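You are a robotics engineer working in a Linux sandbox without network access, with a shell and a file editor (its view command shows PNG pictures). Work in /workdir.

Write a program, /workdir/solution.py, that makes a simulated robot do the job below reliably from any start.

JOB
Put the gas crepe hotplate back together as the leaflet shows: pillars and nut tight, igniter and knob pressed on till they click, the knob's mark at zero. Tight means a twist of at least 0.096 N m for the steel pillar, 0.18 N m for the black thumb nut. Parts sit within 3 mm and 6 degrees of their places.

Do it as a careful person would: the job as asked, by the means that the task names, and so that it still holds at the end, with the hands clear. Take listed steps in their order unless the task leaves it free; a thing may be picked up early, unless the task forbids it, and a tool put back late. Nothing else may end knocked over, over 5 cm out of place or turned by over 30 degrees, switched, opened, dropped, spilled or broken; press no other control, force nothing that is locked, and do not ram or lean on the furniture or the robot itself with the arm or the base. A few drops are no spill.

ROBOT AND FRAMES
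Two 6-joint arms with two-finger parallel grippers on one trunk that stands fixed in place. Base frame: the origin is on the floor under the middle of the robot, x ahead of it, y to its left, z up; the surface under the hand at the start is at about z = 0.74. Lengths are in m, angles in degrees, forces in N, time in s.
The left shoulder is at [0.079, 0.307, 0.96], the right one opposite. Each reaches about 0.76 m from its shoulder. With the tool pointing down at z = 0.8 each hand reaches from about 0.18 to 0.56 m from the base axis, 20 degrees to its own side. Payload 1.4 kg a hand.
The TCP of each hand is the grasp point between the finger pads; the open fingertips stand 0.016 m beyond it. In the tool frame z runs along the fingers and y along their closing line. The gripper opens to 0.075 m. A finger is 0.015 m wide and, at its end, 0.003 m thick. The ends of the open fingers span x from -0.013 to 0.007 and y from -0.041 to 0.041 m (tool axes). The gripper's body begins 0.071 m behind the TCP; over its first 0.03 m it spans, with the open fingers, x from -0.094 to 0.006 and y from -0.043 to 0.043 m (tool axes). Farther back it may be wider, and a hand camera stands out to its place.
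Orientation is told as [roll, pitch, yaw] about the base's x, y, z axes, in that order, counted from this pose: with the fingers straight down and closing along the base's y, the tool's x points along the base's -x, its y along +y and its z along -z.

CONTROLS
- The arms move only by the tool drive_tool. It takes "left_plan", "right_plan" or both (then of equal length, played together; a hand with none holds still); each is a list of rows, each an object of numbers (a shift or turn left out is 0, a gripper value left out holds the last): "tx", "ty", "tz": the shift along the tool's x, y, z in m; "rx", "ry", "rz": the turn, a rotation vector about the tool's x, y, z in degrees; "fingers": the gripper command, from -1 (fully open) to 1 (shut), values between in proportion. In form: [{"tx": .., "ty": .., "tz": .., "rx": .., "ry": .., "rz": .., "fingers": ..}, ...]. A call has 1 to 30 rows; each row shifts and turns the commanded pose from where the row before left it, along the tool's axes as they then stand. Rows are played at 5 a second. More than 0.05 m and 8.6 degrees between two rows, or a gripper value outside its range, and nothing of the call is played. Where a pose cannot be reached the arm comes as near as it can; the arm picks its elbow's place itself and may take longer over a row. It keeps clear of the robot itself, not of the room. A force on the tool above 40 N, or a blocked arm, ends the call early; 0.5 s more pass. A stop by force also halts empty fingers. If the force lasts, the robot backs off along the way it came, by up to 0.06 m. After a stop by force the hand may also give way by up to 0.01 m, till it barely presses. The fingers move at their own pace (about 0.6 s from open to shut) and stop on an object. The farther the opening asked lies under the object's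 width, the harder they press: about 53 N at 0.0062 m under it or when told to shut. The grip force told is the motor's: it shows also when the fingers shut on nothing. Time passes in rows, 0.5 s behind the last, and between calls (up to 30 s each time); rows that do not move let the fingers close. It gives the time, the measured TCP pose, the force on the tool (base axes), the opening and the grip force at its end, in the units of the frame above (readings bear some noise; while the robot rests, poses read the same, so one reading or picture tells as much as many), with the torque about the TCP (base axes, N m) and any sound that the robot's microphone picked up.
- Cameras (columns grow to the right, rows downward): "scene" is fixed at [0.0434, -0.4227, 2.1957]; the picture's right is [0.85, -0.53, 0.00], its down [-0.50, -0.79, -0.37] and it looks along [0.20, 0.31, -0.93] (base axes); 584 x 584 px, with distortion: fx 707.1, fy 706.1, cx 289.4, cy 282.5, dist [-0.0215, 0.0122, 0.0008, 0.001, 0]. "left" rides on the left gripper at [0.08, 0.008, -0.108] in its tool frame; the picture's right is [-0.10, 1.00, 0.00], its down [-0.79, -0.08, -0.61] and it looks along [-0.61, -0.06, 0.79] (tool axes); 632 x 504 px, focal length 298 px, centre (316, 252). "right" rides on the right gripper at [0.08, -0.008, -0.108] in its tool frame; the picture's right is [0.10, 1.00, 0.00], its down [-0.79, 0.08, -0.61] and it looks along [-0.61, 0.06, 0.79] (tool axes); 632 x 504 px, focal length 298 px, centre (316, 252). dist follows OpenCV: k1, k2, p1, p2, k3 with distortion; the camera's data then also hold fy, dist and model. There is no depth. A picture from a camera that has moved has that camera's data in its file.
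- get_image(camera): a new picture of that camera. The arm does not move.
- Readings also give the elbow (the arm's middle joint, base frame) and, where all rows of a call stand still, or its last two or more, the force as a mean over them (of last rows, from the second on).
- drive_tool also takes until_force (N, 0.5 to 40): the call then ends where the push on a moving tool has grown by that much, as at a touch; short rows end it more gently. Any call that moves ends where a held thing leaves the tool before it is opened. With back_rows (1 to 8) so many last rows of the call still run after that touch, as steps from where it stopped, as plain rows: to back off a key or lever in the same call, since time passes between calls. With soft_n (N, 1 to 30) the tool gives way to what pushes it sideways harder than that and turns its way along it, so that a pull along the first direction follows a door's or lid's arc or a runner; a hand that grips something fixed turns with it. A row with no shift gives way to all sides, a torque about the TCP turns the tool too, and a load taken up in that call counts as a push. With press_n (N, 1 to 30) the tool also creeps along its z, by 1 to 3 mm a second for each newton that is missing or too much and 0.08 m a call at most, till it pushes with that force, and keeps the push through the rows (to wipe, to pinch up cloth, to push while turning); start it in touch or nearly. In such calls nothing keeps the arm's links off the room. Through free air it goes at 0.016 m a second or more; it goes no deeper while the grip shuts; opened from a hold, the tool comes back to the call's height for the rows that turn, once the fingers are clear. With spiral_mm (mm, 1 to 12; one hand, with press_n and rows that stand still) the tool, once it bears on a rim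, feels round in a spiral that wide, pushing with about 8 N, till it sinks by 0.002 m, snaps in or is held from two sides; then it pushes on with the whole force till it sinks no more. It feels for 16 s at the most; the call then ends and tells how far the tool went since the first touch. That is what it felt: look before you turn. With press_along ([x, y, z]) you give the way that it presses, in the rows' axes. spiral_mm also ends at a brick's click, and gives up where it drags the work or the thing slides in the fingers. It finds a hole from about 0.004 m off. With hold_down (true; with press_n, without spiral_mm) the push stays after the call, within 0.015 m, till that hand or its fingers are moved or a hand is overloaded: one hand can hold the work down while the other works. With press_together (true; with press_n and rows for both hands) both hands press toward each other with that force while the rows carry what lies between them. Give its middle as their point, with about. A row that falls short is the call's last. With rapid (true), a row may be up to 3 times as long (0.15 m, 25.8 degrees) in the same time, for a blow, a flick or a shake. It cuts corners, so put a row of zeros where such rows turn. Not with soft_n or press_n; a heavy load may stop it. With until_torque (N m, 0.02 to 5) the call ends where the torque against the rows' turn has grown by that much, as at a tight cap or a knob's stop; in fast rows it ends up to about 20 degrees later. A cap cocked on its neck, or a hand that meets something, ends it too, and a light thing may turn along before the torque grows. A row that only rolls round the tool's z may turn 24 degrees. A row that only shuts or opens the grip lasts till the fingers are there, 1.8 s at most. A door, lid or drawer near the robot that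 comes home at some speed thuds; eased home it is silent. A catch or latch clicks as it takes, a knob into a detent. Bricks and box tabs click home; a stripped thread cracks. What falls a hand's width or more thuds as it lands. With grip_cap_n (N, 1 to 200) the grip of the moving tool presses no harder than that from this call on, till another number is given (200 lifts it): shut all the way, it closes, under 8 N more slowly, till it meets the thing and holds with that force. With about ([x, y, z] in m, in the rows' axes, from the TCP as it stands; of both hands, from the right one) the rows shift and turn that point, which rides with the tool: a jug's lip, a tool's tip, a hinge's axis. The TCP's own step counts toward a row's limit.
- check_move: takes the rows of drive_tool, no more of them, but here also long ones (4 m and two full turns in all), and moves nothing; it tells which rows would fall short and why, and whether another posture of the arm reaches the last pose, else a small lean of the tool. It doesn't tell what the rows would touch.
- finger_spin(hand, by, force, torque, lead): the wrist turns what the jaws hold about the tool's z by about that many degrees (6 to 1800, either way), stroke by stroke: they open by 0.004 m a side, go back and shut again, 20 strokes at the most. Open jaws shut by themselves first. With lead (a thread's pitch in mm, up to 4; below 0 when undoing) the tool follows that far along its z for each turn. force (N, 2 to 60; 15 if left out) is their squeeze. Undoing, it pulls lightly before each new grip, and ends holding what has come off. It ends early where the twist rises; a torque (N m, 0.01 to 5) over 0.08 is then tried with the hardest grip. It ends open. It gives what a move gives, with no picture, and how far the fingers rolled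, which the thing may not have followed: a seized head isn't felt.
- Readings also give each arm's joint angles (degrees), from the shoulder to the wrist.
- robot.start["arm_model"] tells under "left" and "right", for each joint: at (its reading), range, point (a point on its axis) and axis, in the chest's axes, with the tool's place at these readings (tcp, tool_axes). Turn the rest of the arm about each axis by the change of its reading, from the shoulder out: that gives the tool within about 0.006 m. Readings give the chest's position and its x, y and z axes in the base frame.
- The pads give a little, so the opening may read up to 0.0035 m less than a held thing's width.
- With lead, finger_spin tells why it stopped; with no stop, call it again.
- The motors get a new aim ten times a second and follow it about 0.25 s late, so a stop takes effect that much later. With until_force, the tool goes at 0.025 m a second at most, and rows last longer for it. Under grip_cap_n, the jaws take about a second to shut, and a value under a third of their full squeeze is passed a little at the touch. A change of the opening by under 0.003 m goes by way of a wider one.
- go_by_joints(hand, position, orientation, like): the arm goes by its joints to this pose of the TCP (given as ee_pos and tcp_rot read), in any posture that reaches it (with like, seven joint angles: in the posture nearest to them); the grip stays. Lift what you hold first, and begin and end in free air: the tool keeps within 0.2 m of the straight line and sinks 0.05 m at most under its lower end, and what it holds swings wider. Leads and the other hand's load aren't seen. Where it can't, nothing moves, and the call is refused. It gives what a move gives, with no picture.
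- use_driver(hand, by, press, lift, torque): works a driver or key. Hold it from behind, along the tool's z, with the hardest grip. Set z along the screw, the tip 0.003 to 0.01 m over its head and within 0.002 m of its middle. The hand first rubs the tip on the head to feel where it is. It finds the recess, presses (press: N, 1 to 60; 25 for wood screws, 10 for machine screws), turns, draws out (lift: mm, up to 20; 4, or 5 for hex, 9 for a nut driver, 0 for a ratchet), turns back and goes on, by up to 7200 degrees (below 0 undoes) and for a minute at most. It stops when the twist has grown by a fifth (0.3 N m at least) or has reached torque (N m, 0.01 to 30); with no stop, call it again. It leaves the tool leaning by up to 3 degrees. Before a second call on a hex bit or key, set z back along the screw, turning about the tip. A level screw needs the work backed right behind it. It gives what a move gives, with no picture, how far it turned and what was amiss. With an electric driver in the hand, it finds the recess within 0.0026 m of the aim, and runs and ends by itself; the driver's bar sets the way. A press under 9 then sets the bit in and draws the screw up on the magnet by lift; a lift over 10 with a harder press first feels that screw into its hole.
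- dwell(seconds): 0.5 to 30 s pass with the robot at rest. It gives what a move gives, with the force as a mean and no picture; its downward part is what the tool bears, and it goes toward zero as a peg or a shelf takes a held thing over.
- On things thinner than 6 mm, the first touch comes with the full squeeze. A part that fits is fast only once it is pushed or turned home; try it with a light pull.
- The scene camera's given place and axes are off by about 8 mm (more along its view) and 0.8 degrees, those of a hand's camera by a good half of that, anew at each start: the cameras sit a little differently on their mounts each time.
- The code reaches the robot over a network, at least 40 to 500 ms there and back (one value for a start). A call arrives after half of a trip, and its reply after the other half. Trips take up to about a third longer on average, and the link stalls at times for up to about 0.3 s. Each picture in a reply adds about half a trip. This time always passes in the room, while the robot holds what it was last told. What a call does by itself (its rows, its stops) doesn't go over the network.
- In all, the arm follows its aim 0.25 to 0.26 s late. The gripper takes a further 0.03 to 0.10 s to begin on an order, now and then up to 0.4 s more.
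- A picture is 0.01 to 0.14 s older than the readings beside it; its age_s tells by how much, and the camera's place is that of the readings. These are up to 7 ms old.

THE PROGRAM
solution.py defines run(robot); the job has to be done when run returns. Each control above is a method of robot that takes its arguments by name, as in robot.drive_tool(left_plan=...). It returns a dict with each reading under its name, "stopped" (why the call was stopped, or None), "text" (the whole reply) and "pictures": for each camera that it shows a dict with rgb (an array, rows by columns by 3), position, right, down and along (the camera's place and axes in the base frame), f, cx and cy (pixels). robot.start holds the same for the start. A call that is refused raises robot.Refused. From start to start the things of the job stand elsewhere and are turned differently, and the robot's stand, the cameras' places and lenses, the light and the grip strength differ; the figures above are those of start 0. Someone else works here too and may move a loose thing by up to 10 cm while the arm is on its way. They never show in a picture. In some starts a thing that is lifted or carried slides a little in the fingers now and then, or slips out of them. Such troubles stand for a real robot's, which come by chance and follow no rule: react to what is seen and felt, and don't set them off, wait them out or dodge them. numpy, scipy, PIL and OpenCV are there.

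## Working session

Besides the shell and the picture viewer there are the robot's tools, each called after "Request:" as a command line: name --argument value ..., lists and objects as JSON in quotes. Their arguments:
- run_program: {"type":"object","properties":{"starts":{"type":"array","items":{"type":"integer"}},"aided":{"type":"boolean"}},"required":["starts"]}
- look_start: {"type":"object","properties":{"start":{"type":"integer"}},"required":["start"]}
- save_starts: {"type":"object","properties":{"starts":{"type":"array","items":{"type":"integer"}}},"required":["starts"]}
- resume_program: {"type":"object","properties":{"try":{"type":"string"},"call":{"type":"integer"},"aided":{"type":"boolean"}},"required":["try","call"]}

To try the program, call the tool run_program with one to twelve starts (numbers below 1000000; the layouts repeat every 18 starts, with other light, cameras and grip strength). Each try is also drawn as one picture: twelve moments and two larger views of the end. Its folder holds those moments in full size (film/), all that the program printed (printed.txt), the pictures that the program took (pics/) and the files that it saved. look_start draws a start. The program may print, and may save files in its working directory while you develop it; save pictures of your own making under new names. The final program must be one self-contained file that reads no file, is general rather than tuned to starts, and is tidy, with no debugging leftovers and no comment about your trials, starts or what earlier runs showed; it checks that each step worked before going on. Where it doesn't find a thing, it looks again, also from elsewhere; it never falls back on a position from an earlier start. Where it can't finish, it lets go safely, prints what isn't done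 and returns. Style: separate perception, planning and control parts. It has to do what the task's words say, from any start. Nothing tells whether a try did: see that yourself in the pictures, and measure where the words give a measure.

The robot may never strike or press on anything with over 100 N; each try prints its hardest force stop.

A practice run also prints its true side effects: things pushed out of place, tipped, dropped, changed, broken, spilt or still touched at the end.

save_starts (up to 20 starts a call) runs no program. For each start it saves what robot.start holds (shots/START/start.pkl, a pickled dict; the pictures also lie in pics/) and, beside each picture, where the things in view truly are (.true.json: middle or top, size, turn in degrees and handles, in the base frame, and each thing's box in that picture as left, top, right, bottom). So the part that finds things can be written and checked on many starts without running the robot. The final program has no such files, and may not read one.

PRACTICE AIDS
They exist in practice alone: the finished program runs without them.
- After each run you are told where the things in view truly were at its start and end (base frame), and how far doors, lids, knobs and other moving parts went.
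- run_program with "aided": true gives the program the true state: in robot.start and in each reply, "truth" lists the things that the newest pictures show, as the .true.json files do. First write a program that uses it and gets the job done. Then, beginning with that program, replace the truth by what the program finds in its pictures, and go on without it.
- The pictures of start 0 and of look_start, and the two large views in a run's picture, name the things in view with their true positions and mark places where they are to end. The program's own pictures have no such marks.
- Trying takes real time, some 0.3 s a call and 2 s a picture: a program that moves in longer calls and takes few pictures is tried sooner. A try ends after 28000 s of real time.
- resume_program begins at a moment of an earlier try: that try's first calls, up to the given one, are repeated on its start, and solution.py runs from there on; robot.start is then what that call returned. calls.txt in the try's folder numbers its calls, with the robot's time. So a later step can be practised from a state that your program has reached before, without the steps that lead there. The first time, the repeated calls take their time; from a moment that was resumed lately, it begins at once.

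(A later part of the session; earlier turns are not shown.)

```bash
cd /workdir; cat src/e_parts.py
```

```text
# ======================================================================================
# Perception: the parts' shapes and their places on the body
# ======================================================================================

def corner_distance(*gaps):
    """Signed distance to a solid, from the signed gaps along its perpendicular directions."""
    return np.sqrt(sum(np.maximum(gap, 0) ** 2 for gap in gaps)) + np.minimum(np.maximum.reduce(gaps), 0)


class Drum:
    """An upright cylinder, or a tube if it has a bore."""

    def __init__(self, radius, low, high, centre=(0.0, 0.0), bore=None):
        self.radius, self.low, self.high, self.centre, self.bore = radius, low, high, np.array(centre[:2]), bore
        self.extent = length(self.centre) + radius
        self.corners = np.array([bearing(a) * radius + [*self.centre, z] for a in range(0, 360, 15) for z in (low, high)])

    def distance(self, points):
        r = np.hypot(points[..., 0] - self.centre[0], points[..., 1] - self.centre[1])
        across = r - self.radius if self.bore is None else np.maximum(r - self.radius, self.bore - r)
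        return corner_distance(across, np.maximum(self.low - points[..., 2], points[..., 2] - self.high))


class Block:
    """A box between two corners, turned about the frame's origin."""

    def __init__(self, first, second, R=np.eye(3)):
        self.middle, self.half, self.R = np.add(first, second) / 2, np.abs(np.subtract(first, second)) / 2, R
        self.corners = np.array(list(itertools.product(*zip(first, second)))) @ R.T
        self.high, self.extent = self.corners[:, 2].max(), np.linalg.norm(self.corners[:, :2], axis=1).max()

    def distance(self, points):
        return corner_distance(*np.moveaxis(np.abs(points @ self.R - self.middle) - self.half, -1, 0))


def lathe_outline(profile, eye, style, spacing, face=None):
    """Silhouette of a convex turned shape; with a face style, also the near edge of its end face."""
    toward, away = heading(eye), length(eye[:2])
    corners = [(0.0, profile[0][1]), *profile, (0.0, profile[-1][1])]
    halves, parts = [], []

    def arc(radius, z, first, last, edge):
        count = round(math.radians(abs(last - first)) * radius / spacing)
        return circle(radius, z, edge, count, toward + first, toward + last)

    for (r0, z0), (r1, z1) in zip(corners, corners[1:]):
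        cosine = (r0 * (z1 - z0) - (r0 - r1) * (eye[2] - z0)) / max((z1 - z0) * away, 1e-12)
        halves.append(math.degrees(math.acos(min(1.0, max(-1.0, cosine)))))
        if abs(cosine) < 1:
            count = round(min(math.hypot(r1 - r0, z1 - z0) / spacing, 12))
            parts += [segment(n * r0 + UP * z0, n * r1 + UP * z1, n * (z1 - z0) + UP * (r0 - r1), style, count)
                      for n in (bearing(toward - halves[-1]), bearing(toward + halves[-1]))]
    for (radius, z), below, above in zip(profile, halves, halves[1:]):
        parts += [arc(radius, z, below, above, style), arc(radius, z, -above, -below, style)]
    if face is not None and halves[-1] == 180:
        parts.append(arc(*profile[-1], -min(halves[-2], 80), min(halves[-2], 80), face))
    return joined(parts)


def hidden_by(solids, points, eye, margin=0.0):
    """Which points lie behind these solids, or within a margin beside them, seen from the eye."""
    ways = np.r_[0.0015, 0.003, np.arange(0.005, 0.13, 0.004)][:, None]
    along, gaps = points + unit(eye - points) * ways[..., None], np.minimum(0.15 * ways, margin) - 0.0004
    return np.any([(solid.distance(along) < gaps).any(0) for solid in solids], 0)


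def millimetres(*pairs):
    return [(r / 1000, z / 1000) for r, z in pairs]


class Kind:
    """A kind of thing. Its frame stands in the middle of its foot, z along its axis.

    Repeat is the turn after which it looks the same, or 0 if it is round."""

    def __init__(self, name, solids, repeat=0, **facts):
        self.name, self.solids, self.repeat = name, solids, repeat
        self.radius, self.height = max(s.extent for s in solids), max(s.high for s in solids)
        self.__dict__.update(facts)


class Turned(Kind):
    """A small round part, given by its profile."""

    def __init__(self, name, profile, paint, style, face=None, extra=(), **facts):
        self.profile, self.style, self.face = millimetres(*profile), style, face
        self.body_height = self.profile[-1][1]
        super().__init__(name, [Drum(max(r for r, _ in self.profile), 0.0, self.body_height), *extra],
                         paint=paint, level=self.body_height - 0.003, **facts)

    def outline(self, eye):
        return lathe_outline(self.profile, eye, self.style, self.radius / 5, self.face)


def shield_outline(eye):
    toward = heading(eye)
    parts = [circle(0.080, 0.0175, BLUE_EDGE, 40, toward + 75, toward + 285), circle(0.0068, 0.003, BLUE_HOLE, 12),
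             circle(0.0795, 0.0175, ANY_EDGE, 20, toward - 60, toward + 60), circle(0.077, 0.0036, ANY_EDGE, 16, toward + 130, toward + 230)]
    if length(eye[:2]) > 0.08 + 0.25 * eye[2]:
        parts.append(circle(0.076, 0.0005, BLUE_EDGE, 16, toward - 45, toward + 45))
    return joined(parts)


NOZZLE_CIRCLE, HUB_RADIUS, HUB_TOP, BOSS_TOP, SPIGOT_TOP = 0.059, 0.018, 0.018, 0.012, 0.021
NOZZLES = [bearing(a) * NOZZLE_CIRCLE for a in range(0, 360, 60)]


def burner_outline(eye):
    parts = [circle(HUB_RADIUS, HUB_TOP, ANY_EDGE, 24), polygon([n[:2] * 0.115 for n in NOZZLES], HUB_TOP, DARK_EDGE, 2)]
    for nozzle in NOZZLES:
        spoke = Pose(nozzle, rot_z(heading(nozzle)))
        seen_from = spoke.inv().apply(eye)
        parts.append(lathe_outline([(0.012, 0.0), (0.012, BOSS_TOP)], seen_from, HUE_EDGE, 0.005, ANY_EDGE).moved(spoke))
        parts.append(circle(0.0053, SPIGOT_TOP, ANY_EDGE, 6).moved(spoke))
        for y in (-0.0058, 0.0058):
            z = 0.001 if seen_from[1] / y > 1 else 0.0095
            parts.append(segment((-0.038, y, z), (-0.014, y, z), (0, y, 0), HUE_EDGE, 4).moved(spoke))
    outline = joined(parts)
    return outline.where(~hidden_by(BURNER.solids, outline.points, eye))


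PLATE_RADIUS, PLATE_TOP, HANDLE_LEG = 0.1202, 0.009, 0.0217
HANDLES = [Pose(R=rot_z(turn)) @ Pose([0.0, 0.1218, 0.0408], rot_x(-10.5)) for turn in (0, 180)]


def handles_outline(eye):
    rods = [((-0.015, 0, 0), (0.015, 0, 0))] + [((x, 0, -0.006), (x, 0, -0.03)) for x in (-HANDLE_LEG, HANDLE_LEG)]
    return joined([rod(eye, *handle.apply(ends), 0.0027, ANY_EDGE, 6) for handle in HANDLES for ends in rods])


def plate_outline(eye):
    return lathe_outline([(PLATE_RADIUS, 0.0), (PLATE_RADIUS, PLATE_TOP)], eye, DARK_EDGE, 0.007) + handles_outline(eye)


BOARD_TOP = 0.012


def board_outline(eye):
    return polygon([(-0.028, -0.1), (0.028, -0.1), (0.028, 0.1), (-0.028, 0.1)], BOARD_TOP, ANY_EDGE, 14)


def leaflet_outline(eye):
    sides = [segment((0.003, y, 0.005), (0.04, y, 0.073), (0, y, 0), GREY_EDGE, 10) for y in (-0.209, 0.209)]
    return joined([segment((-0.002, -0.2, 0.0), (-0.002, 0.2, 0.0), (-1, 0, 0), GREY_EDGE, 40), *sides])


def mark_outline(eye):
    return polygon([(0.0021, -0.002), (0.0159, -0.002), (0.0159, 0.002), (0.0021, 0.002)], 0.0223, BRIGHT_EDGE, 7).where(
        np.r_[0:7, 14:21, 24])


def knob_outline(eye):
    return Turned.outline(KNOB, eye) + mark_outline(eye)


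def ends_outline(kind, eye):
    """What tells the two ends of a long part apart: the taper of its top and the hole in its foot."""
    outline = lathe_outline(kind.profile, eye, ANY_EDGE, 0.001)
    outline = outline.where(np.abs(outline.points[:, 2] - kind.body_height / 2) > kind.body_height / 2 - 0.0045)
    if -eye[2] > 0.3 * length(eye):
        outline += circle(0.0033, 0.0, ANY_EDGE, 20)
    return outline + flanks(eye, 0.0009, 0.053, 0.059, ANY_EDGE, 8) if kind is IGNITER else outline


def igniter_outline(eye):
    return Turned.outline(IGNITER, eye) + flanks(eye, 0.0009, 0.054, 0.059, ANY_EDGE, 2)


PILLAR = Turned("steel pillar", [(8.2, 0), (8.8, 1), (8.85, 64), (7, 68)], "white", ANY_EDGE, GREY_EDGE)
IGNITER = Turned("white igniter", [(8, 0), (8, 48), (4.5, 52)], "white", ANY_EDGE, extra=[Drum(0.001, 0.052, 0.059)],
                 outline=igniter_outline)
SLEEVE = Turned("copper sleeve", [(12, 0), (12.4, 1), (12.4, 19), (11.5, 20)], "copper", RED_EDGE)
NUT = Turned("black thumb nut", [(10.3, 0), (13.4, 5.8), (13.5, 16)], "glossy black", DARK_EDGE)
CAP = Turned("brass flame cap", [(12.6, 0.7), (12.75, 13.4), (11.1, 15.8)], "brass", BRASS_EDGE, BRIGHT_EDGE)
KNOB = Turned("gas knob", [(17.8, 0), (16.7, 20.7), (15.5, 22)], "glossy black", DARK_EDGE, repeat=360, outline=knob_outline)
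POST = Turned("centre post", [(6, 0), (6, 40)], "brass", BRASS_EDGE)
NOZZLE = Turned("nozzle", [(12, 0), (12, 12)], "grey", HUE_EDGE)
SHIELD = Kind("blue drip shield", [Drum(0.08, 0.0, 0.018, bore=0.078), Drum(0.078, 0.0, 0.002)],
              paint="blue", level=0.001, outline=shield_outline)
BURNER = Kind("star burner", [Drum(HUB_RADIUS, 0.0, HUB_TOP)]
              + [Block((-0.05, -0.0058, 0.001), (0.05, 0.0058, 0.0098), rot_z(yaw)) for yaw in (0, 60, 120)]
              + [Drum(0.012, 0.0, BOSS_TOP, n) for n in NOZZLES] + [Drum(0.0057, 0.0, SPIGOT_TOP, n) for n in NOZZLES],
              repeat=60, paint="grey", level=0.008, outline=burner_outline)
PLATE = Kind("baking plate", [Drum(PLATE_RADIUS, 0.0, PLATE_TOP)]
             + [Block((-0.025, 0.112, 0.0), (0.025, 0.126, 0.044), rot_z(yaw)) for yaw in (0, 180)],
             repeat=180, paint="black", level=0.006, outline=plate_outline)
BOARD = Kind("peg board", [Block((-0.028, -0.1, 0.0), (0.028, 0.1, BOARD_TOP)), Block((-0.004, -0.08, 0.0), (0.004, 0.08, 0.021))],
             repeat=180, paint="beech", level=0.011, outline=board_outline)
LEAFLET = Kind("leaflet", [Block((0.0, -0.21, 0.0), (0.012, 0.21, 0.3), rot_y(29))],
               repeat=360, paint="grey", level=0.003, outline=leaflet_outline)
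BODY = Kind("hotplate body", [Drum(PAN_RADIUS, 0.0, PAN_RIM, bore=PAN_WALL), Drum(PAN_RADIUS, 0.0, PAN_FLOOR),
                              Drum(0.006, PAN_FLOOR, HEX_TOP), Drum(0.003, HEX_TOP, POST_TOP),
                              Block((-BOX_FRONT, -BOX_HALF_WIDTH, 0.0), (-0.11, BOX_HALF_WIDTH, BOX_TOP)),
                              Drum(0.0035, BOX_TOP, SPINDLE_TOP, SPINDLE)]
            + [Drum(0.004, PAN_FLOOR, PIN_TOP, bearing(a) * STUD_CIRCLE) for a in (*STUD_HEADINGS, PIN_HEADING)], repeat=360)


class Thing:
    """A thing of some kind at a pose in the base frame."""

    def __init__(self, kind, pose):
        self.kind, self.pose = kind, pose
        self.seat, self.fast, self.screwed, self.setbacks = None, False, 0.0, 0

    @property
    def middle(self):
        return self.pose.apply(UP * self.kind.height / 2)

    def distance(self, points):
        local = self.pose.inv().apply(points)
        return np.min([solid.distance(local) for solid in self.kind.solids], 0)

    def blot_out(self, view):
        """Marks the thing's place in a view as hidden."""
        for solid in self.kind.solids:
            corners = (view.camera.inv() @ self.pose).apply(solid.corners)
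            if corners[:, 2].min() > 0.01:
                view.cover(corners, 3)

    def reversed(self):
        """The same thing end for end."""
        return Thing(self.kind, self.pose @ Pose(UP * self.kind.body_height, rot_x(180)))


# Where the parts sit, in the body's frame.
SEATS = {PILLAR: [Pose(bearing(a) * STUD_CIRCLE + UP * PAN_FLOOR) for a in STUD_HEADINGS],
         IGNITER: [Pose(bearing(PIN_HEADING) * STUD_CIRCLE + UP * PAN_FLOOR)],
         SHIELD: [Pose(UP * PAN_FLOOR)], SLEEVE: [Pose(UP * 0.0435)], BURNER: [Pose(UP * 0.0635, rot_z(30))], NUT: [Pose(UP * 0.082)],
         CAP: [Pose(bearing(a) * NOZZLE_CIRCLE + UP * 0.0755) for a in (30, -30, 90, -90, 150, -150)],
         PLATE: [Pose(UP * 0.101)], KNOB: [Pose([*SPINDLE, BOX_TOP], rot_z(180))]}
```

```bash
cd /workdir; cat src/q_hand.py
```

```text
# ======================================================================================
# Control: picking up, fitting, pressing and tightening
# ======================================================================================

HOVER = 0.05
WEIGHTS = {PLATE: 7.0, BURNER: 4.0}
SLACK = {PLATE: 2.5, BURNER: 1.5, SHIELD: 0.7}

# For each threaded kind: the least turn (degrees) that it needs, and the twist (N m) that it is given.
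THREADS = {PILLAR: (1000, 0.108), NUT: (2000, 0.2)}
THREAD_GRIP, TOUCH, DABS = 42, 2.0, 12

# How a part may shift in the fingers: as they close, when it slides, and when it lies still.
CLOSING, SLIDING, RESTING = np.array([(1.0, 0.7, 0.5, 1, 2, 1), (2.5, 0.7, 6, 1.5, 5, 1.5), (0.25, 0.25, 0.3, 0.5, 1.0, 0.5)])
CAMERA_PLAY = (0.55, 0.55, 0.55, 0.16, 0.16, 0.16)


class Astray(Setback):
    """A thing is not where it was thought to be."""

    def __init__(self, thing):
        super().__init__(f"a {thing.kind.name} is not where it was")
        self.thing = thing


class Grasp:
    """A part in a hand."""

    def __init__(self, arm, leg, track):
        self.arm, self.thing, self.hold, self.yaw, self.track = arm, leg.thing, leg.hold, leg.yaw, track
        seen, meant = arm.pose.inv() @ track.pose, self.hold.at(Pose(), self.yaw)
        self.in_tool = seen.shifted([0.0, -(seen @ meant).p[1], 0.0])
        self.origin, self.sighted = self.thing.pose, False

    @property
    def pose(self):
        return self.arm.pose @ self.in_tool

    @property
    def firm(self):
        return -0.0042 < self.arm.opening - self.hold.width < 0.003

    def tool_for(self, pose):
        return pose @ self.in_tool.inv()

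    def height_over(self, goal):
        return self.pose.p[2] - goal.p[2]

    def bear(self, force):
        """From the next move on, the arm carries the part's weight less this force."""
        self.arm.load = (UP * (WEIGHTS.get(self.thing.kind, 0.0) - force), self.in_tool.p)

    def creep(self, goal, heights, **options):
        """Moves the part through these heights over the goal. Returns the height at which it ends."""
        self.arm.creep(*[self.tool_for(goal.raised(height)) for height in heights], **options)
        return self.height_over(goal)

    def press(self, goal, height, force):
        """Bears down on the part where it is. Returns the height at which it ends."""
        self.bear(force)
        try:
            return self.creep(goal, [height] * 4)
        finally:
            self.bear(0.0)

    def refit(self, view, others, spread=RESTING):
        """Measures how the part lies in the fingers; a spread's axes are across, along the closing line, and up.

        Tells whether the part was well seen."""
        tool, kind = view.camera @ view.mount.inv(), self.thing.kind
        across = unit(np.cross(tool.R[:, 1], UP))
        pivot = Pose(tool.apply([-0.003, 0.0, 0.01]), np.c_[across, tool.R[:, 1], np.cross(across, tool.R[:, 1])])
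        before, play = self.track.at(tool @ self.in_tool), [1, 1, 1, 2, 1, 3] if kind in SLACK else 1
        still = before.loosened(spread * play * (2 if kind is SHIELD and spread is CLOSING else 1), pivot).fitted(view, others)
        moved = before.loosened(SLIDING * play, pivot).fitted(view, others, (7, 5, 3, 2), 500) if still.share < 0.7 else still
        slid = moved.share > max(still.share + 0.18, 0.45) and moved.agree > still.agree + 4 and moved.pixels_from(still, view) > 1.5
        after = moved if slid else still
        dbg("in hand", "%.2f|%.2f/%d" % (still.share, moved.share, moved.count), (pivot.inv() @ after.pose).minus(pivot.inv() @ before.pose), "SLID" * int(slid), view=view, things=[after])  #DBG
        if after.share > 0.35:
            self.track, self.in_tool = after, tool.inv() @ after.pose
        self.thing.pose = tool @ self.in_tool
        return after.share > 0.35


class Hands:
    """The skills by which parts are moved and fastened."""

    def __init__(self, bench):
        self.bench, self.grasp, self.focus = bench, None, None

    def watch(self, arm, thing, track=None):
        """Fits a thing in a new picture, going on from its track unless it has been moved. Returns the new track."""
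        bench, view = self.bench, arm.picture()
        if thing.seat is not None and bench.sight(arm, view):
            dbg("sight True", (arm.drift @ thing.pose).minus(thing.pose))  #DBG
            return Track(thing.kind, thing.pose).loosened(CAMERA_PLAY)
        others, sag = bench.surroundings(thing, view), np.interp(reach_to(thing.pose.p), (0.5, 0.7), (1.5, 3.5))
        spread = (2, 2, 1, 0.5, 0.5, 2) if thing.seat is not None else (6, 6, sag, 1.5, 1.5, 10) if thing.pose.tilt > 45 else (6, 6, sag, 0.6, 0.6, 4)
        after = track and track.loosened(CAMERA_PLAY, arm.pose).fitted(view, others)
        if not after or after.share < 0.55:
            anew = Track(thing.kind, thing.pose).loosened(spread).fitted(view, others, (9, 5, 3, 2), 500)
            after = anew if not after or (anew.share > after.share + 0.2 and anew.agree > after.agree + 4) else after
        dbg("watch", "%.2f/%d" % (after.share, after.count), after.pose.minus(thing.pose), tru(self.bench, after), view=view, things=[after])  #DBG
        if after.share < 0.33:
            raise Astray(thing)
        thing.pose = levelled(after.pose)
        return after.at(thing.pose)

    def reach_round(self, hand, thing, hold, yaw):
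        """Brings the open fingers round a thing, once two pictures agree on where it is. Returns the arm and the thing's track."""
        bench, arm, way = self.bench, self.bench.take_arm(hand), hold.way_out(thing.pose, yaw)
        self.focus, planned = (hand, hold.at(thing.pose, yaw)), thing.middle

        def above(height):
            tool = hold.at(thing.pose, yaw)
            return within_reach(arm.linkage, tool.shifted(way * height), tool if height < 0.035 else None)

        opening = max(hold.opening, 0.03 * hold.drags)
        arm.settle(*bench.path(arm, above(HOVER + 0.025), opening), opening=opening, tries=1)
        track = self.watch(arm, thing)
        for _ in range(3):
            if length((thing.middle - planned)[:2]) > 0.012:
                raise Setback(f"a {thing.kind.name} has been moved")
            before = thing.middle
            arm.settle(above(HOVER - 0.01), tries=2, within=2.0)
            track = self.watch(arm, thing, track)
            if length(thing.middle - before) < 0.004:
                break
        else:
            raise Astray(thing)
        if hold.drags:
            arm.grip(10)
        arm.settle(*[above(height) for height in np.linspace(HOVER - 0.018, 0.0, 5)], tries=3, shake=0.8, within=1.2)
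        dbg("down", arm.pose.minus(above(0.0)), "q", arm.q)  #DBG
        if length(arm.pose.p - above(0.0).p) > 0.005:
            raise Setback(f"the fingers do not get round a {thing.kind.name}")
        return arm, track

    def centre(self, arm, leg, track):
        """A last look from between the open fingers, and a last small move if it calls for one."""
        thing, view = leg.thing, arm.picture()
        after = track.loosened(CAMERA_PLAY, arm.pose).fitted(view, self.bench.surroundings(thing, view))
        dbg("centre", "%.2f/%d" % (after.share, after.count), after.pose.minus(thing.pose), view=view, things=[after])  #DBG
        if after.share < 0.45:
            return track
        thing.pose = levelled(after.pose)
        if length(after.middle - track.middle) > 0.002:
            arm.settle(leg.hold.at(thing.pose, leg.yaw), tries=1, shake=0.6)
        return after.at(thing.pose)

    def take_hold(self, leg):
        arm, track = self.reach_round(leg.hand, leg.thing, leg.hold, leg.yaw)
        grasp = self.grasp = Grasp(arm, leg, self.centre(arm, leg, track) if leg.thing.seat is None else track)
        arm.grip(leg.hold.force)
        dbg("grip", "%.1f" % (arm.opening * 1000), arm.reply[arm.hand + "_gripper_force"])  #DBG
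        if not grasp.firm:
            raise Astray(leg.thing)
        return grasp, arm

    def pick(self, leg):
        thing, (grasp, arm) = leg.thing, self.take_hold(leg)
        view = arm.picture()
        grasp.refit(view, self.bench.surroundings(thing, view), CLOSING)
        thing.seat, start = None, arm.pose
        if thing.kind in WEIGHTS:
            for share in (0.5, 1.0):
                grasp.bear(WEIGHTS[thing.kind] * (1 - share))
                arm.move(start.raised(0.007 * share), shift=0.003, turn=0.7, rest=1)
        arm.move(*column(arm.linkage, start, start.p[2] + 0.03, 0.008), shift=0.01)
        dbg("lifted", arm.pose.minus(start.raised(0.03)), arm.reply[arm.hand + "_wrist_force"])  #DBG

    def let_go(self, arm, opening, way=UP):
        """Opens the fingers and draws them off the part."""
        arm.relax()
        arm.open(opening)
        self.grasp, start = None, arm.pose
        arm.creep(*[within_reach(arm.linkage, start.shifted(way * height), start if height < 0.04 else None)
                    for height in np.linspace(0.006, HOVER + 0.005, 9)], rest=1)

    def release(self):
        grasp = self.grasp
        grasp.thing.pose = grasp.pose
        self.let_go(grasp.arm, grasp.hold.opening, grasp.hold.way_out(grasp.pose, grasp.yaw))

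    def drag(self, leg):
        """Draws a far part nearer under the flat of the fingers."""
        thing, shift = leg.thing, leg.goal.p - leg.thing.pose.p
        arm, _ = self.reach_round(leg.hand, thing, leg.hold, leg.yaw)
        start = leg.hold.at(thing.pose, leg.yaw).raised(-0.002)
        arm.load = (-UP * (3.0 + 1.5 * WEIGHTS.get(thing.kind, 0.0)), [-0.003, 0.0, 0.016])
        arm.creep(*[start] * 4)
        dbg("drag from", arm.pose.minus(start), arm.reply[arm.hand + "_wrist_force"])  #DBG
        dbg("pic", view=arm.picture(), things=[thing])  #DBG
        arm.creep(*[start.shifted(shift * share) for share in np.linspace(0, 1, 24)], shake=0.4)
        dbg("drag to", arm.pose.minus(start), shift * 1000, arm.reply[arm.hand + "_wrist_force"])  #DBG
        thing.pose = thing.pose.shifted((arm.pose.p - start.p) * [1, 1, 0])
        dbg("pic", view=arm.picture(), things=[thing])  #DBG
        arm.load, end = None, start.shifted(shift)
        arm.creep(*[end.raised(height) for height in np.linspace(0.0, HOVER, 9)])

    def slide_body(self, leg):
        """Pulls the body by its post, ever harder, till it has come the way."""
        shift = leg.goal.p - leg.thing.pose.p
        grasp, arm = self.take_hold(leg)
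        start, come = arm.pose, 0.0
        for force in np.arange(3.0, 24.0, 1.5):
            arm.load = (unit(shift) * force, [-0.003, 0.0, 0.008])
            arm.creep(*[start.shifted(shift * share) for share in np.linspace(come, min(come + 0.4, 1.0), 6)], shake=0.4)
            come = (arm.pose.p - start.p) @ shift / (shift @ shift)
            dbg("slide", force, "%.2f" % come, arm.pose.minus(start), arm.reply[arm.hand + "_wrist_force"])  #DBG
            if come > 0.93:
                break
        arm.relax()
        shift = (arm.pose.p - start.p) * [1, 1, 0]
        self.bench.calibration.put_body(self.bench.calibration.body.shifted(shift), 3, 3)
        self.let_go(arm, leg.hold.opening + 0.01)

    def turn_burner(self, leg):
        """Turns the burner on its post by one of its nozzles."""
        grasp, arm = self.take_hold(leg)
        start, end = arm.pose, leg.goal @ leg.thing.pose.inv() @ arm.pose
        arm.settle(*[start.blend(end, share) for share in np.linspace(0.2, 1, 5)], shake=0.6, within=1.5)
        dbg("turned burner", arm.pose.minus(end), end.minus(start))  #DBG
        self.let_go(arm, leg.hold.opening)

    def aim_at(self, goal, seated):
        """Looks where the seat truly is and how the part lies in the fingers. Returns the goal, and whether the part was well seen."""
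        grasp, bench = self.grasp, self.bench
        if not grasp.firm:
            raise Astray(grasp.thing)
        view, grasp.thing.pose = grasp.arm.picture(), grasp.pose
        matched = seated and bench.sight(grasp.arm, view, grasp.thing, SLACK.get(grasp.thing.kind, 0.0))
        grasp.sighted, grasp.thing.pose = grasp.sighted or matched, grasp.pose
        seen = grasp.refit(view, bench.surroundings(grasp.thing, view))
        if seated: dbg("sight", matched, "drift", (grasp.arm.drift @ goal).minus(goal), "part", grasp.pose.minus(goal), tru(bench, Thing(grasp.thing.kind, grasp.pose)))  #DBG
        if seated and grasp.thing.kind is CAP:
            if not bench.seated(BURNER): return goal, seen  #DBG
            grasp.thing.blot_out(view)
            nozzle = min(self.see_burner(view, 2.0).apply(NOZZLES), key=lambda point: length(point - goal.p))
            goal = Pose([*nozzle[:2], goal.p[2]], goal.R)
        return goal, seen

    def see_burner(self, view, turn):
        """The seated burner's pose in a view; it may have turned by about so many degrees."""
        burner = self.bench.seated(BURNER)
        seen = Track(BURNER, burner.pose).loosened((0.8, 0.8, 0.4, 0.3, 0.3, turn)).fitted(
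            view, self.bench.neighbours(burner), (5, 3, 2), 200 * (turn > 2))
        dbg("burner", "%.2f/%d" % (seen.share, seen.count), seen.pose.minus(burner.pose), "yaw %.1f" % wrap(seen.pose.yaw - self.bench.calibration.body.yaw), tru(self.bench, seen), view=view, things=[seen])  #DBG
        if seen.share < 0.3:
            return burner.pose
        burner.pose = Pose(burner.pose.p, rot_z(seen.pose.yaw))
        return seen.pose

    def lower(self, goal):
        """Lowers the part in stages over the goal, as far as it follows. Returns its height over the goal."""
        grasp, level = self.grasp, self.grasp.height_over(goal)
        while level > -0.004:
            aimed = level - 0.009
            level = grasp.creep(goal, np.linspace(level, aimed, 6)[1:])
            dbg("lower %.1f" % (aimed * 1000), grasp.pose.minus(goal), grasp.arm.sounds)  #DBG
            if level > aimed + 0.004:
                halted, level = level, grasp.press(goal, level, TOUCH)
                dbg("bear", grasp.pose.minus(goal), grasp.arm.sounds)  #DBG
                if level > halted - 0.0015:
                    break
        return level

    def feel_on(self, goal):
        """Lowers the part onto its peg; where it lands on top, it is dabbed about till it sinks. Tells whether it did."""
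        grasp, (peg, enough) = self.grasp, FITS[self.grasp.thing.kind]
        hunt = Hunt(grasp.track.at(grasp.pose).foot_covariance + np.eye(2) * (1.0 if grasp.sighted else 2.0) ** 2)
        level, aim, lag = self.lower(goal), np.zeros(3), np.zeros(3)
        for _ in range(DABS):
            landed = (grasp.pose.p - goal.p) * [1, 1, 0]
            if not enough <= level < peg + 0.007 or length(landed - aim) > 0.009:
                break
            lag += 0.5 * (landed - aim - lag)
            aim = hunt.next_after(landed) - lag
            trial = goal.shifted(aim)
            grasp.creep(trial, level + np.array([4, 6, 5, 5, 4, 3, 2, 1, 0, -1]) / 1000, shake=0.7)
            dbg("dab", aim[:2] * 1000, (aim + lag)[:2] * 1000, grasp.pose.minus(goal)[:3])  #DBG
            if grasp.press(trial, level, TOUCH) < level - 0.0015:
                level = self.lower(trial)
            dbg("  pressed", grasp.pose.minus(goal), grasp.arm.sounds)  #DBG
        return level < enough

    def lift_off(self, goal, height):
        """Raises the part from where it rests to this height over the goal; one that is stuck fast is let go."""
        grasp = self.grasp
        for pull in (0.0, 2.0, 5.0):
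            grasp.bear(-pull)
            level = grasp.height_over(goal)
            level = grasp.creep(goal, [*np.arange(level, height, 0.004), max(level, height)], rest=1)
            grasp.bear(0.0)
            if level > height - 0.006:
                return
        self.release()
        raise Setback(f"a {grasp.thing.kind.name} is stuck")

    def place(self, goal, seated):
        """Carries the held part over its goal and lowers it till it sits. Returns where the goal proved to be."""
        grasp, kind = self.grasp, self.grasp.thing.kind
        arm, peg = grasp.arm, FITS[kind][0] if seated else 0.0
        self.focus = arm.hand, grasp.tool_for(goal)
        arm.settle(*self.bench.path(arm, grasp.tool_for(goal.raised(peg + 0.026)), grasp=grasp), tries=1, shift=0.03)
        (goal, seen_high), arm.sounds = self.aim_at(goal, seated), ""
        for _ in range(2):
            arm.settle(within_reach(arm.linkage, grasp.tool_for(goal.raised(peg + 0.008))), tries=2, within=1.5)
            goal, seen_low = self.aim_at(goal, seated)
            if seated and not (seen_high or seen_low):
                raise Setback(f"a {kind.name} is not seen in the fingers")
            if seated and not grasp.sighted and not self.bench.body_checked and kind not in (PLATE, KNOB):
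                raise Setback("the hotplate's body is not seen where it was")
            arm.settle(grasp.tool_for(goal.raised(peg + 0.004)), within=0.9, shake=0.9)
            dbg("over", grasp.pose.minus(goal), "q", arm.q)  #DBG
            if not seated:
                self.lower(goal)
            elif length((grasp.pose.p - goal.p)[:2]) > 0.006:
                break
            if not seated or self.feel_on(goal):
                return goal
            self.lift_off(goal, peg + 0.01)
        raise Setback(f"a {kind.name} does not go on")

    def click(self, goal):
        """Presses the held part home, ever harder, till it is heard to click."""
        grasp, arm = self.grasp, self.grasp.arm

        def clicked():
            return "snap" in arm.sounds or "click" in arm.sounds

        for force in (4, 6, 9, 12, 15, 19):
            if not clicked():
                grasp.press(goal, -0.002, force)
                dbg("press", force, grasp.pose.minus(goal), arm.sounds)  #DBG
        if not clicked():
            self.lift_off(goal, FITS[grasp.thing.kind][0] + 0.01)
            raise Setback(f"a {grasp.thing.kind.name} does not click home")

    def screw(self, thing, pause=math.inf):
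        """Screws a part down stroke by stroke, till it resists the full twist at once or has made the turn at which to pause.

        Stops that come too early are the joints' own friction; then it takes more twist to stop a stroke."""
        space, (needed, twist) = self.bench.space.without(thing), THREADS[thing.kind]
        thing.pose = self.bench.calibration.body @ thing.seat.raised(0.0012)
        plans = {hand: plan_stroke(linkage, thing.kind, thing.pose, space) for hand, linkage in self.bench.linkages.items()}
        hand = max(HANDS, key=lambda hand: plans[hand][0] if plans[hand] else -math.inf)
        if not plans[hand]:
            raise Setback(f"a {thing.kind.name} cannot be turned")
        _, hold, first, last = plans[hand]
        dbg("strokes", hand, first, last, angle_between(hold.tool.R[:, 2], -UP))  #DBG
        arm, _ = self.reach_round(hand, thing, hold, first)
        stroke = [hold.at(thing.pose, yaw) for yaw in np.linspace(first, last, 2 + int((first - last) / 8.2))]
        arm.grip(THREAD_GRIP)
        resisted, doubts, limit = 0, 0, thing.screwed + 1.6 * needed
        while thing.screwed < limit and resisted < 8:
            if abs(arm.opening - hold.width) > 0.004:
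                raise Astray(thing)
            stopped = arm.turn(*stroke[1:], torque=twist * 2 ** min(doubts // 2, 3))
            reached = int(np.argmin([length(vec_of(pose.R.T @ arm.pose.R)) for pose in stroke]))
            turned = reached * (first - last) / (len(stroke) - 1)
            thing.screwed += turned
            doubts += stopped and thing.screwed < needed
            resisted = resisted * (turned < 20) + 1 if stopped else 0
            dbg("stroke", "%.0f" % thing.screwed, stopped, doubts, "%.2f" % arm.twist(thing.pose.p), arm.pose.minus(stroke[reached]), "%.1f" % (arm.opening * 1000), arm.reply[hand + "_gripper_force"], arm.sounds, tru(self.bench, thing)[-4:])  #DBG
            tight = thing.screwed > needed and resisted >= (4 if doubts > 1 else 2)
            if tight or thing.screwed > min(pause, 1.3 * needed if doubts > 1 else math.inf):
                break
            firmer = 6 * max(0.0, 1 + (thing.screwed - needed) / 200)
            arm.regrip(*stroke[reached::-1], opening=hold.opening, force=THREAD_GRIP + firmer)
        self.let_go(arm, hold.opening)
        if thing.screwed >= limit:
            raise Setback(f"a {thing.kind.name} does not get tight")

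    def check(self, thing):
        """Where a part that was put on its seat is, seen from the hand that left it or else from elsewhere."""
        bench, arm, poses, best = self.bench, self.bench.arm, [], (thing, 0.0)
        spread = (2, 2, 2, 1.5, 1.5, 4) if thing.kind is PLATE else (0.7, 0.7, 2.0, 0.5, 0.5, 8)
        for attempt in range(3):
            if attempt or thing.kind is PLATE:
                target = bench.calibration.body.apply([-0.09, 0.0, 0.07]) if thing.kind is PLATE else thing.middle
                view = bench.look_at(arm.hand, target, 0.22, poses, floor=0.15)
            else:
                view = arm.picture()
            if view:
                matched = bench.sight(arm, view)
                seen = Track(thing.kind, thing.pose).loosened(spread).fitted(view, bench.surroundings(thing, view), (7, 5, 3, 2), 400)
                dbg("check", matched, "%.2f/%d" % (seen.share, seen.count), seen.pose.minus(thing.pose), tru(bench, seen), view=view, things=[seen])  #DBG
                best = max(best, (seen, seen.share * (1.0 if matched else 0.7)), key=lambda fit: fit[1])
            if best[1] > 0.45:
                break
        if best[1] < 0.3:
            dbg("!! not seen")  #DBG
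            thing.seat, thing.fast, thing.screwed = None, False, 0.0
            raise Astray(thing)
        return best[0].pose
```

```bash
cd /workdir; cat src/r_job.py; cat dev/exE.py dev/mode.py dev/build.py
```

```text
# ======================================================================================
# The job, step by step as the leaflet lists it
# ======================================================================================

ATTEMPTS, NUT_PAUSE = 6, 1800

# For parts that have play on their seats: how far off (mm, degrees of tilt, degrees of turn) they may be left.
LEEWAY = {BURNER: (9.0, 9.0, 3.5), PLATE: (2.6, 1.3, 3.5), KNOB: (9.0, 9.0, 4.5)}


class Job:
    def __init__(self, robot):
        self.bench = Bench(robot)
        self.hands, self.part, self.body_slid = Hands(self.bench), None, False

    def choose_leg(self, kind, seat):
        """The next leg of the loose part that is easiest to bring to this seat."""
        bench, body = self.bench, self.bench.calibration.body
        for _ in range(2):
            loose = [thing for thing in bench.things if thing.kind is kind and thing.seat is None]
            for thing in sorted(loose, key=lambda thing: (thing.setbacks, thing.pose.tilt > 45, length(thing.middle - body.p))):
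                leg = Route(bench.linkages, thing, body @ seat, bench.space, bench.border).first_leg()
                if leg:
                    return leg
            bench.things = [thing for thing in bench.things if thing not in loose]
            bench.search(kind, loose[0].middle if loose else None)
        raise Setback(f"no {kind.name} is within reach")

    def carry(self, kind, seat):
        """Takes a loose part to this seat, or to a stop on its way there."""
        hands, leg = self.hands, self.choose_leg(kind, seat)
        thing = self.part = leg.thing
        dbg("==", kind.name, leg.hand, leg.final, "drag" * leg.hold.drags, "cost %.1f" % leg.cost, "lean %.0f/%.0f" % tuple(angle_between(leg.hold.at(p, leg.yaw).R[:, 2], -UP) for p in (thing.pose, leg.goal)), thing.pose.p * 1000, "" if leg.final else leg.goal.p * 1000)  #DBG
        if leg.hold.drags:
            hands.drag(leg)
            return
        hands.pick(leg)
        goal = hands.place(leg.goal, leg.final)
        if leg.final and kind in (IGNITER, KNOB):
            hands.click(goal)
        hands.release()
        thing.pose, thing.seat = (goal, seat) if leg.final else (goal, None)
        self.bench.calibration.bare &= not (leg.final and kind is SHIELD)

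    def approve(self, thing):
        """Takes a part as fast if it is seen to sit well; else it is to be set anew."""
        seen = self.hands.check(thing)
        shift, tilt, turn = LEEWAY.get(thing.kind, (5.0, math.inf, math.inf))
        off = seen.minus(thing.pose)
        thing.fast = length(off[:3]) < shift and length(off[3:5]) < tilt and abs(off[5]) < turn
        if not thing.fast:
            thing.pose, thing.seat = seen, None
            raise Setback(f"the {thing.kind.name} sits askew")
        if thing.kind in LEEWAY:
            thing.pose = seen if thing.kind is PLATE else Pose(thing.pose.p, rot_z(seen.yaw))

    def fasten(self, thing):
        """Screws a part tight; if it is then seen to stand proud of its seat, it is screwed on."""
        if thing.kind is NUT:
            if thing.screwed < NUT_PAUSE:
                self.hands.screw(thing, NUT_PAUSE)
            self.straighten_burner()
        for _ in range(2):
            self.hands.screw(thing)
            thing.pose = self.bench.calibration.body @ thing.seat
            proud = self.hands.check(thing).minus(thing.pose)[2]
            if proud < 2.3:
                break
            thing.screwed = max(0.0, THREADS[thing.kind][0] - 360 * proud)
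        else:
            print(f"A {thing.kind.name} will not turn further, but seems to stand {proud:.0f} mm proud.")
        thing.fast = True

    def clear_hand(self):
        """Gets the hand clear after a setback; what it holds is put down on the table."""
        bench, hands = self.bench, self.hands
        arm, grasp = bench.arm, hands.grasp
        if grasp and grasp.firm and grasp.thing.seat is None:
            grasp.bear(0.0)
            space = bench.space.without(grasp.thing)
            goal = plan_put_down(arm.linkage, grasp.thing.kind, grasp.in_tool, grasp.hold.opening, space, bench.border) or grasp.origin
            hands.place(goal, False)
            hands.release()
            grasp.thing.pose = goal
        elif grasp:
            hands.release()
        else:
            hands.let_go(arm, arm.opening + 0.012 * arm.squeezing)

    def recover(self, trouble):
        """Clears the hand, and looks for the part that has gone astray or else at the body."""
        bench, hands, grasp = self.bench, self.hands, self.hands.grasp
        if bench.busy is None or not bench.things:
            return
        lost = grasp.thing if grasp and not grasp.firm else getattr(trouble, "thing", None)
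        if hands.focus and (grasp or not lost):
            bench.shunned.append(hands.focus)
        if self.part:
            self.part.setbacks += 1
        hands.focus = None
        self.clear_hand()
        if lost not in bench.things or lost.seat is not None:
            bench.locate_body(bench.busy)
        if lost in bench.things and lost.seat is not None:
            hands.check(lost)
        elif lost in bench.things:
            bench.things.remove(lost)
            bench.search(lost.kind, lost.middle).setbacks = lost.setbacks - 1

    def straighten_burner(self):
        """The burner creeps round as the nut is turned; before that is tight, it is turned back."""
        bench, burner = self.bench, self.bench.seated(BURNER)
        if burner is None: return  #DBG
        for _ in range(3):
            view = bench.arm.picture()
            bench.sight(bench.arm, view)
            turn = (bench.calibration.body.yaw + burner.seat.yaw - self.hands.see_burner(view, 9.0).yaw + 30) % 60 - 30
            leg = abs(turn) > 2.5 and plan_burner_turn(bench.linkages, burner, turn, bench.space)
            if not leg:
                return
            dbg("== turn burner", leg.hand, turn, leg.cost)  #DBG
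            self.hands.turn_burner(leg)
            burner.pose = burner.pose @ Pose(R=rot_z(turn))

    def mount(self, kind, seat):
        """Brings a part of this kind to its seat and fastens it."""
        bench = self.bench
        for _ in range(5):
            if not any(thing.seat is seat for thing in bench.things):
                self.carry(kind, seat)
        thing = next((thing for thing in bench.things if thing.seat is seat), None)
        if thing is None:
            raise Setback(f"a {kind.name} does not get to its seat")
        if kind in THREADS:
            self.fasten(thing)
        else:
            self.approve(thing)

    def draw_body_near(self):
        """Slides the body a little nearer if a stud is too far off to screw a pillar on."""
        leg = plan_body_shift(self.bench.linkages, self.bench.calibration.body, self.bench.space)
        if leg and not self.body_slid:
            dbg("== body", leg.hand, leg.cost, (leg.goal.p - leg.thing.pose.p) * 1000)  #DBG
            self.hands.slide_body(leg)
            self.body_slid = True
            self.bench.locate_body(leg.hand, 3, 3)

    def insist(self, step, *details):
        """Does a step; after a setback it clears up and tries anew."""
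        trouble, self.bench.body_checked = None, False
        for _ in range(ATTEMPTS):
            try:
                if trouble:
                    self.recover(trouble)
                return step(*details)
            except Setback as setback:
                dbg("!!", setback)  #DBG
                if _ >= 3: break  #DBG
                trouble = setback
            except Exception:  #DBG
                import traceback; dbg("!! BUG", traceback.format_exc()); break  #DBG
        dbg("!! GIVE UP"); DBG.failed.append(details and details[0].name)  #DBG
        if len(DBG.failed) >= 2 or self.bench.robot.t > DBG.limit: raise Setback("dev stop")  #DBG
        try: self.clear_hand()  #DBG
        except Exception as e: dbg("!! recover", repr(e))  #DBG
        return  #DBG
        raise trouble

    def work(self):
        self.insist(self.bench.survey)
        dev_plan(self)  #DBG
        self.insist(self.draw_body_near)
        for kind, seats in SEATS.items():
            if kind in DBG.skip: continue  #DBG
            for seat in seats:
                if self.bench.robot.t > DBG.limit: raise Setback("dev time")  #DBG
                self.insist(self.mount, kind, seat)
        self.bench.park(self.bench.busy)

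    def give_up(self, trouble):
        """Lets go safely and tells what is left to do."""
        for step in (self.clear_hand, lambda: self.bench.park(self.bench.busy)):
            try:
                if self.bench.busy:
                    step()
            except Setback as setback:
                print(f"While clearing up: {setback}.")
        done = [thing.kind for thing in self.bench.things if thing.seat is not None and thing.fast]
        left = [f"{len(seats) - done.count(kind)} x {kind.name}" for kind, seats in SEATS.items() if done.count(kind) < len(seats)]
        print(f"Not finished, because {trouble}. Still to be fitted: {', '.join(left) or 'nothing'}.")


def run(robot):
    job = Job(robot)
    try:
        job.work()
        print("The hotplate is put together.")
    except Setback as trouble:
        job.give_up(trouble)
np.set_printoptions(precision=1,suppress=True,linewidth=200)
DBG=SimpleNamespace(robot=None,f=None,k=0,truth=[],skip=[],loose=[],failed=[],limit=2700)
def dbg(*a,view=None,things=()):
    tag=''
    if view is not None:
        DBG.k+=1; tag='#%d'%DBG.k
        im=cv2.resize(view.rgb.astype(np.uint8),None,fx=2,fy=2,interpolation=cv2.INTER_CUBIC)
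        for t in things:
            uv=view.project(t.pose.apply(t.kind.outline(t.pose.inv().apply(view.camera.p)).points))
            for u,ok in zip(uv,view.shows(uv)):
                if np.abs(u).max()<3000: cv2.circle(im,tuple(int(x) for x in np.rint(((u+.5)*2-.5)*8)),8,(0,255,0) if ok else (255,0,255),-1,cv2.LINE_AA,3)
        os.makedirs('dbg',exist_ok=True); cv2.imwrite('dbg/%03d.jpg'%DBG.k,im[...,::-1],[1,88])
        DBG.robot.note(k=DBG.k,tag=a[0],camera=(view.camera.p,view.camera.R),mount=(view.mount.p,view.mount.R),things=[(t.kind.name,t.pose.p,t.pose.R) for t in things])
    print(DBG.robot.n,'%.0fs'%DBG.robot.t,*[np.round(np.array(x,float),2).tolist() if isinstance(x,list) else x for x in a],tag,file=DBG.f,flush=True)
def tru(bench,thing):
    """estimate minus truth (mm), both relative to the body"""
    T=DBG.robot.truth; B=[t for t in T if t['name']=='hotplate body'] or [t for t in DBG.robot.start.get('truth',[]) if t['name']=='hotplate body']
    L=[t for t in T if t['name']==thing.kind.name]
    if not B or not L: return ''
    R=rot_z(B[0]['yaw']+90); b=bench.calibration.body
    shift=b.p-(np.r_[B[0]['centre'][:2],.74]+R@[.0205,0,0])
    t=min(L,key=lambda t:length(np.array(t['centre'])+shift-thing.middle))
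    return 'tru %s T%d Y%d z%.0f'%((thing.middle-shift-t['centre'])*1000,t['tilt'],t['yaw'],t['foot_top_z'][0]*1000-740)
def dev_plan(job):
    b=job.bench; B=b.calibration.body
    dbg('survey',len(b.things),'table %.1f'%(b.table*1000),B.p*1000,'%.1f'%B.yaw,' '.join('%s %.2f'%(t.kind.name.split()[-1][:3],t.merit) for t in b.things))
    pickle.dump((B.p,B.R,[(t.kind.name,t.pose.p,t.pose.R,t.merit) for t in b.things],b.border,b.calibration.x),open('found.pkl','wb'))
    MODE(B)
def run(robot):
    import traceback
    robot=DBG.robot=Rec(robot); DBG.f=open('trace.txt','w'); job=Job(robot)
    try: job.work(); print("done",robot.t,DBG.failed)
    except Exception as e: dbg(traceback.format_exc()); print('FAIL',robot.t,repr(e))
def MODE(B): pass
import sys,glob
parts=['/workdir/src/head.py']+sorted(glob.glob('/workdir/src/[a-y]_*.py'))+['/workdir/dev/'+a for a in sys.argv[1:]]
open('/workdir/solution.py','w').write('\n\n'.join(open(p).read().strip('\n')+'\n' for p in parts))
```

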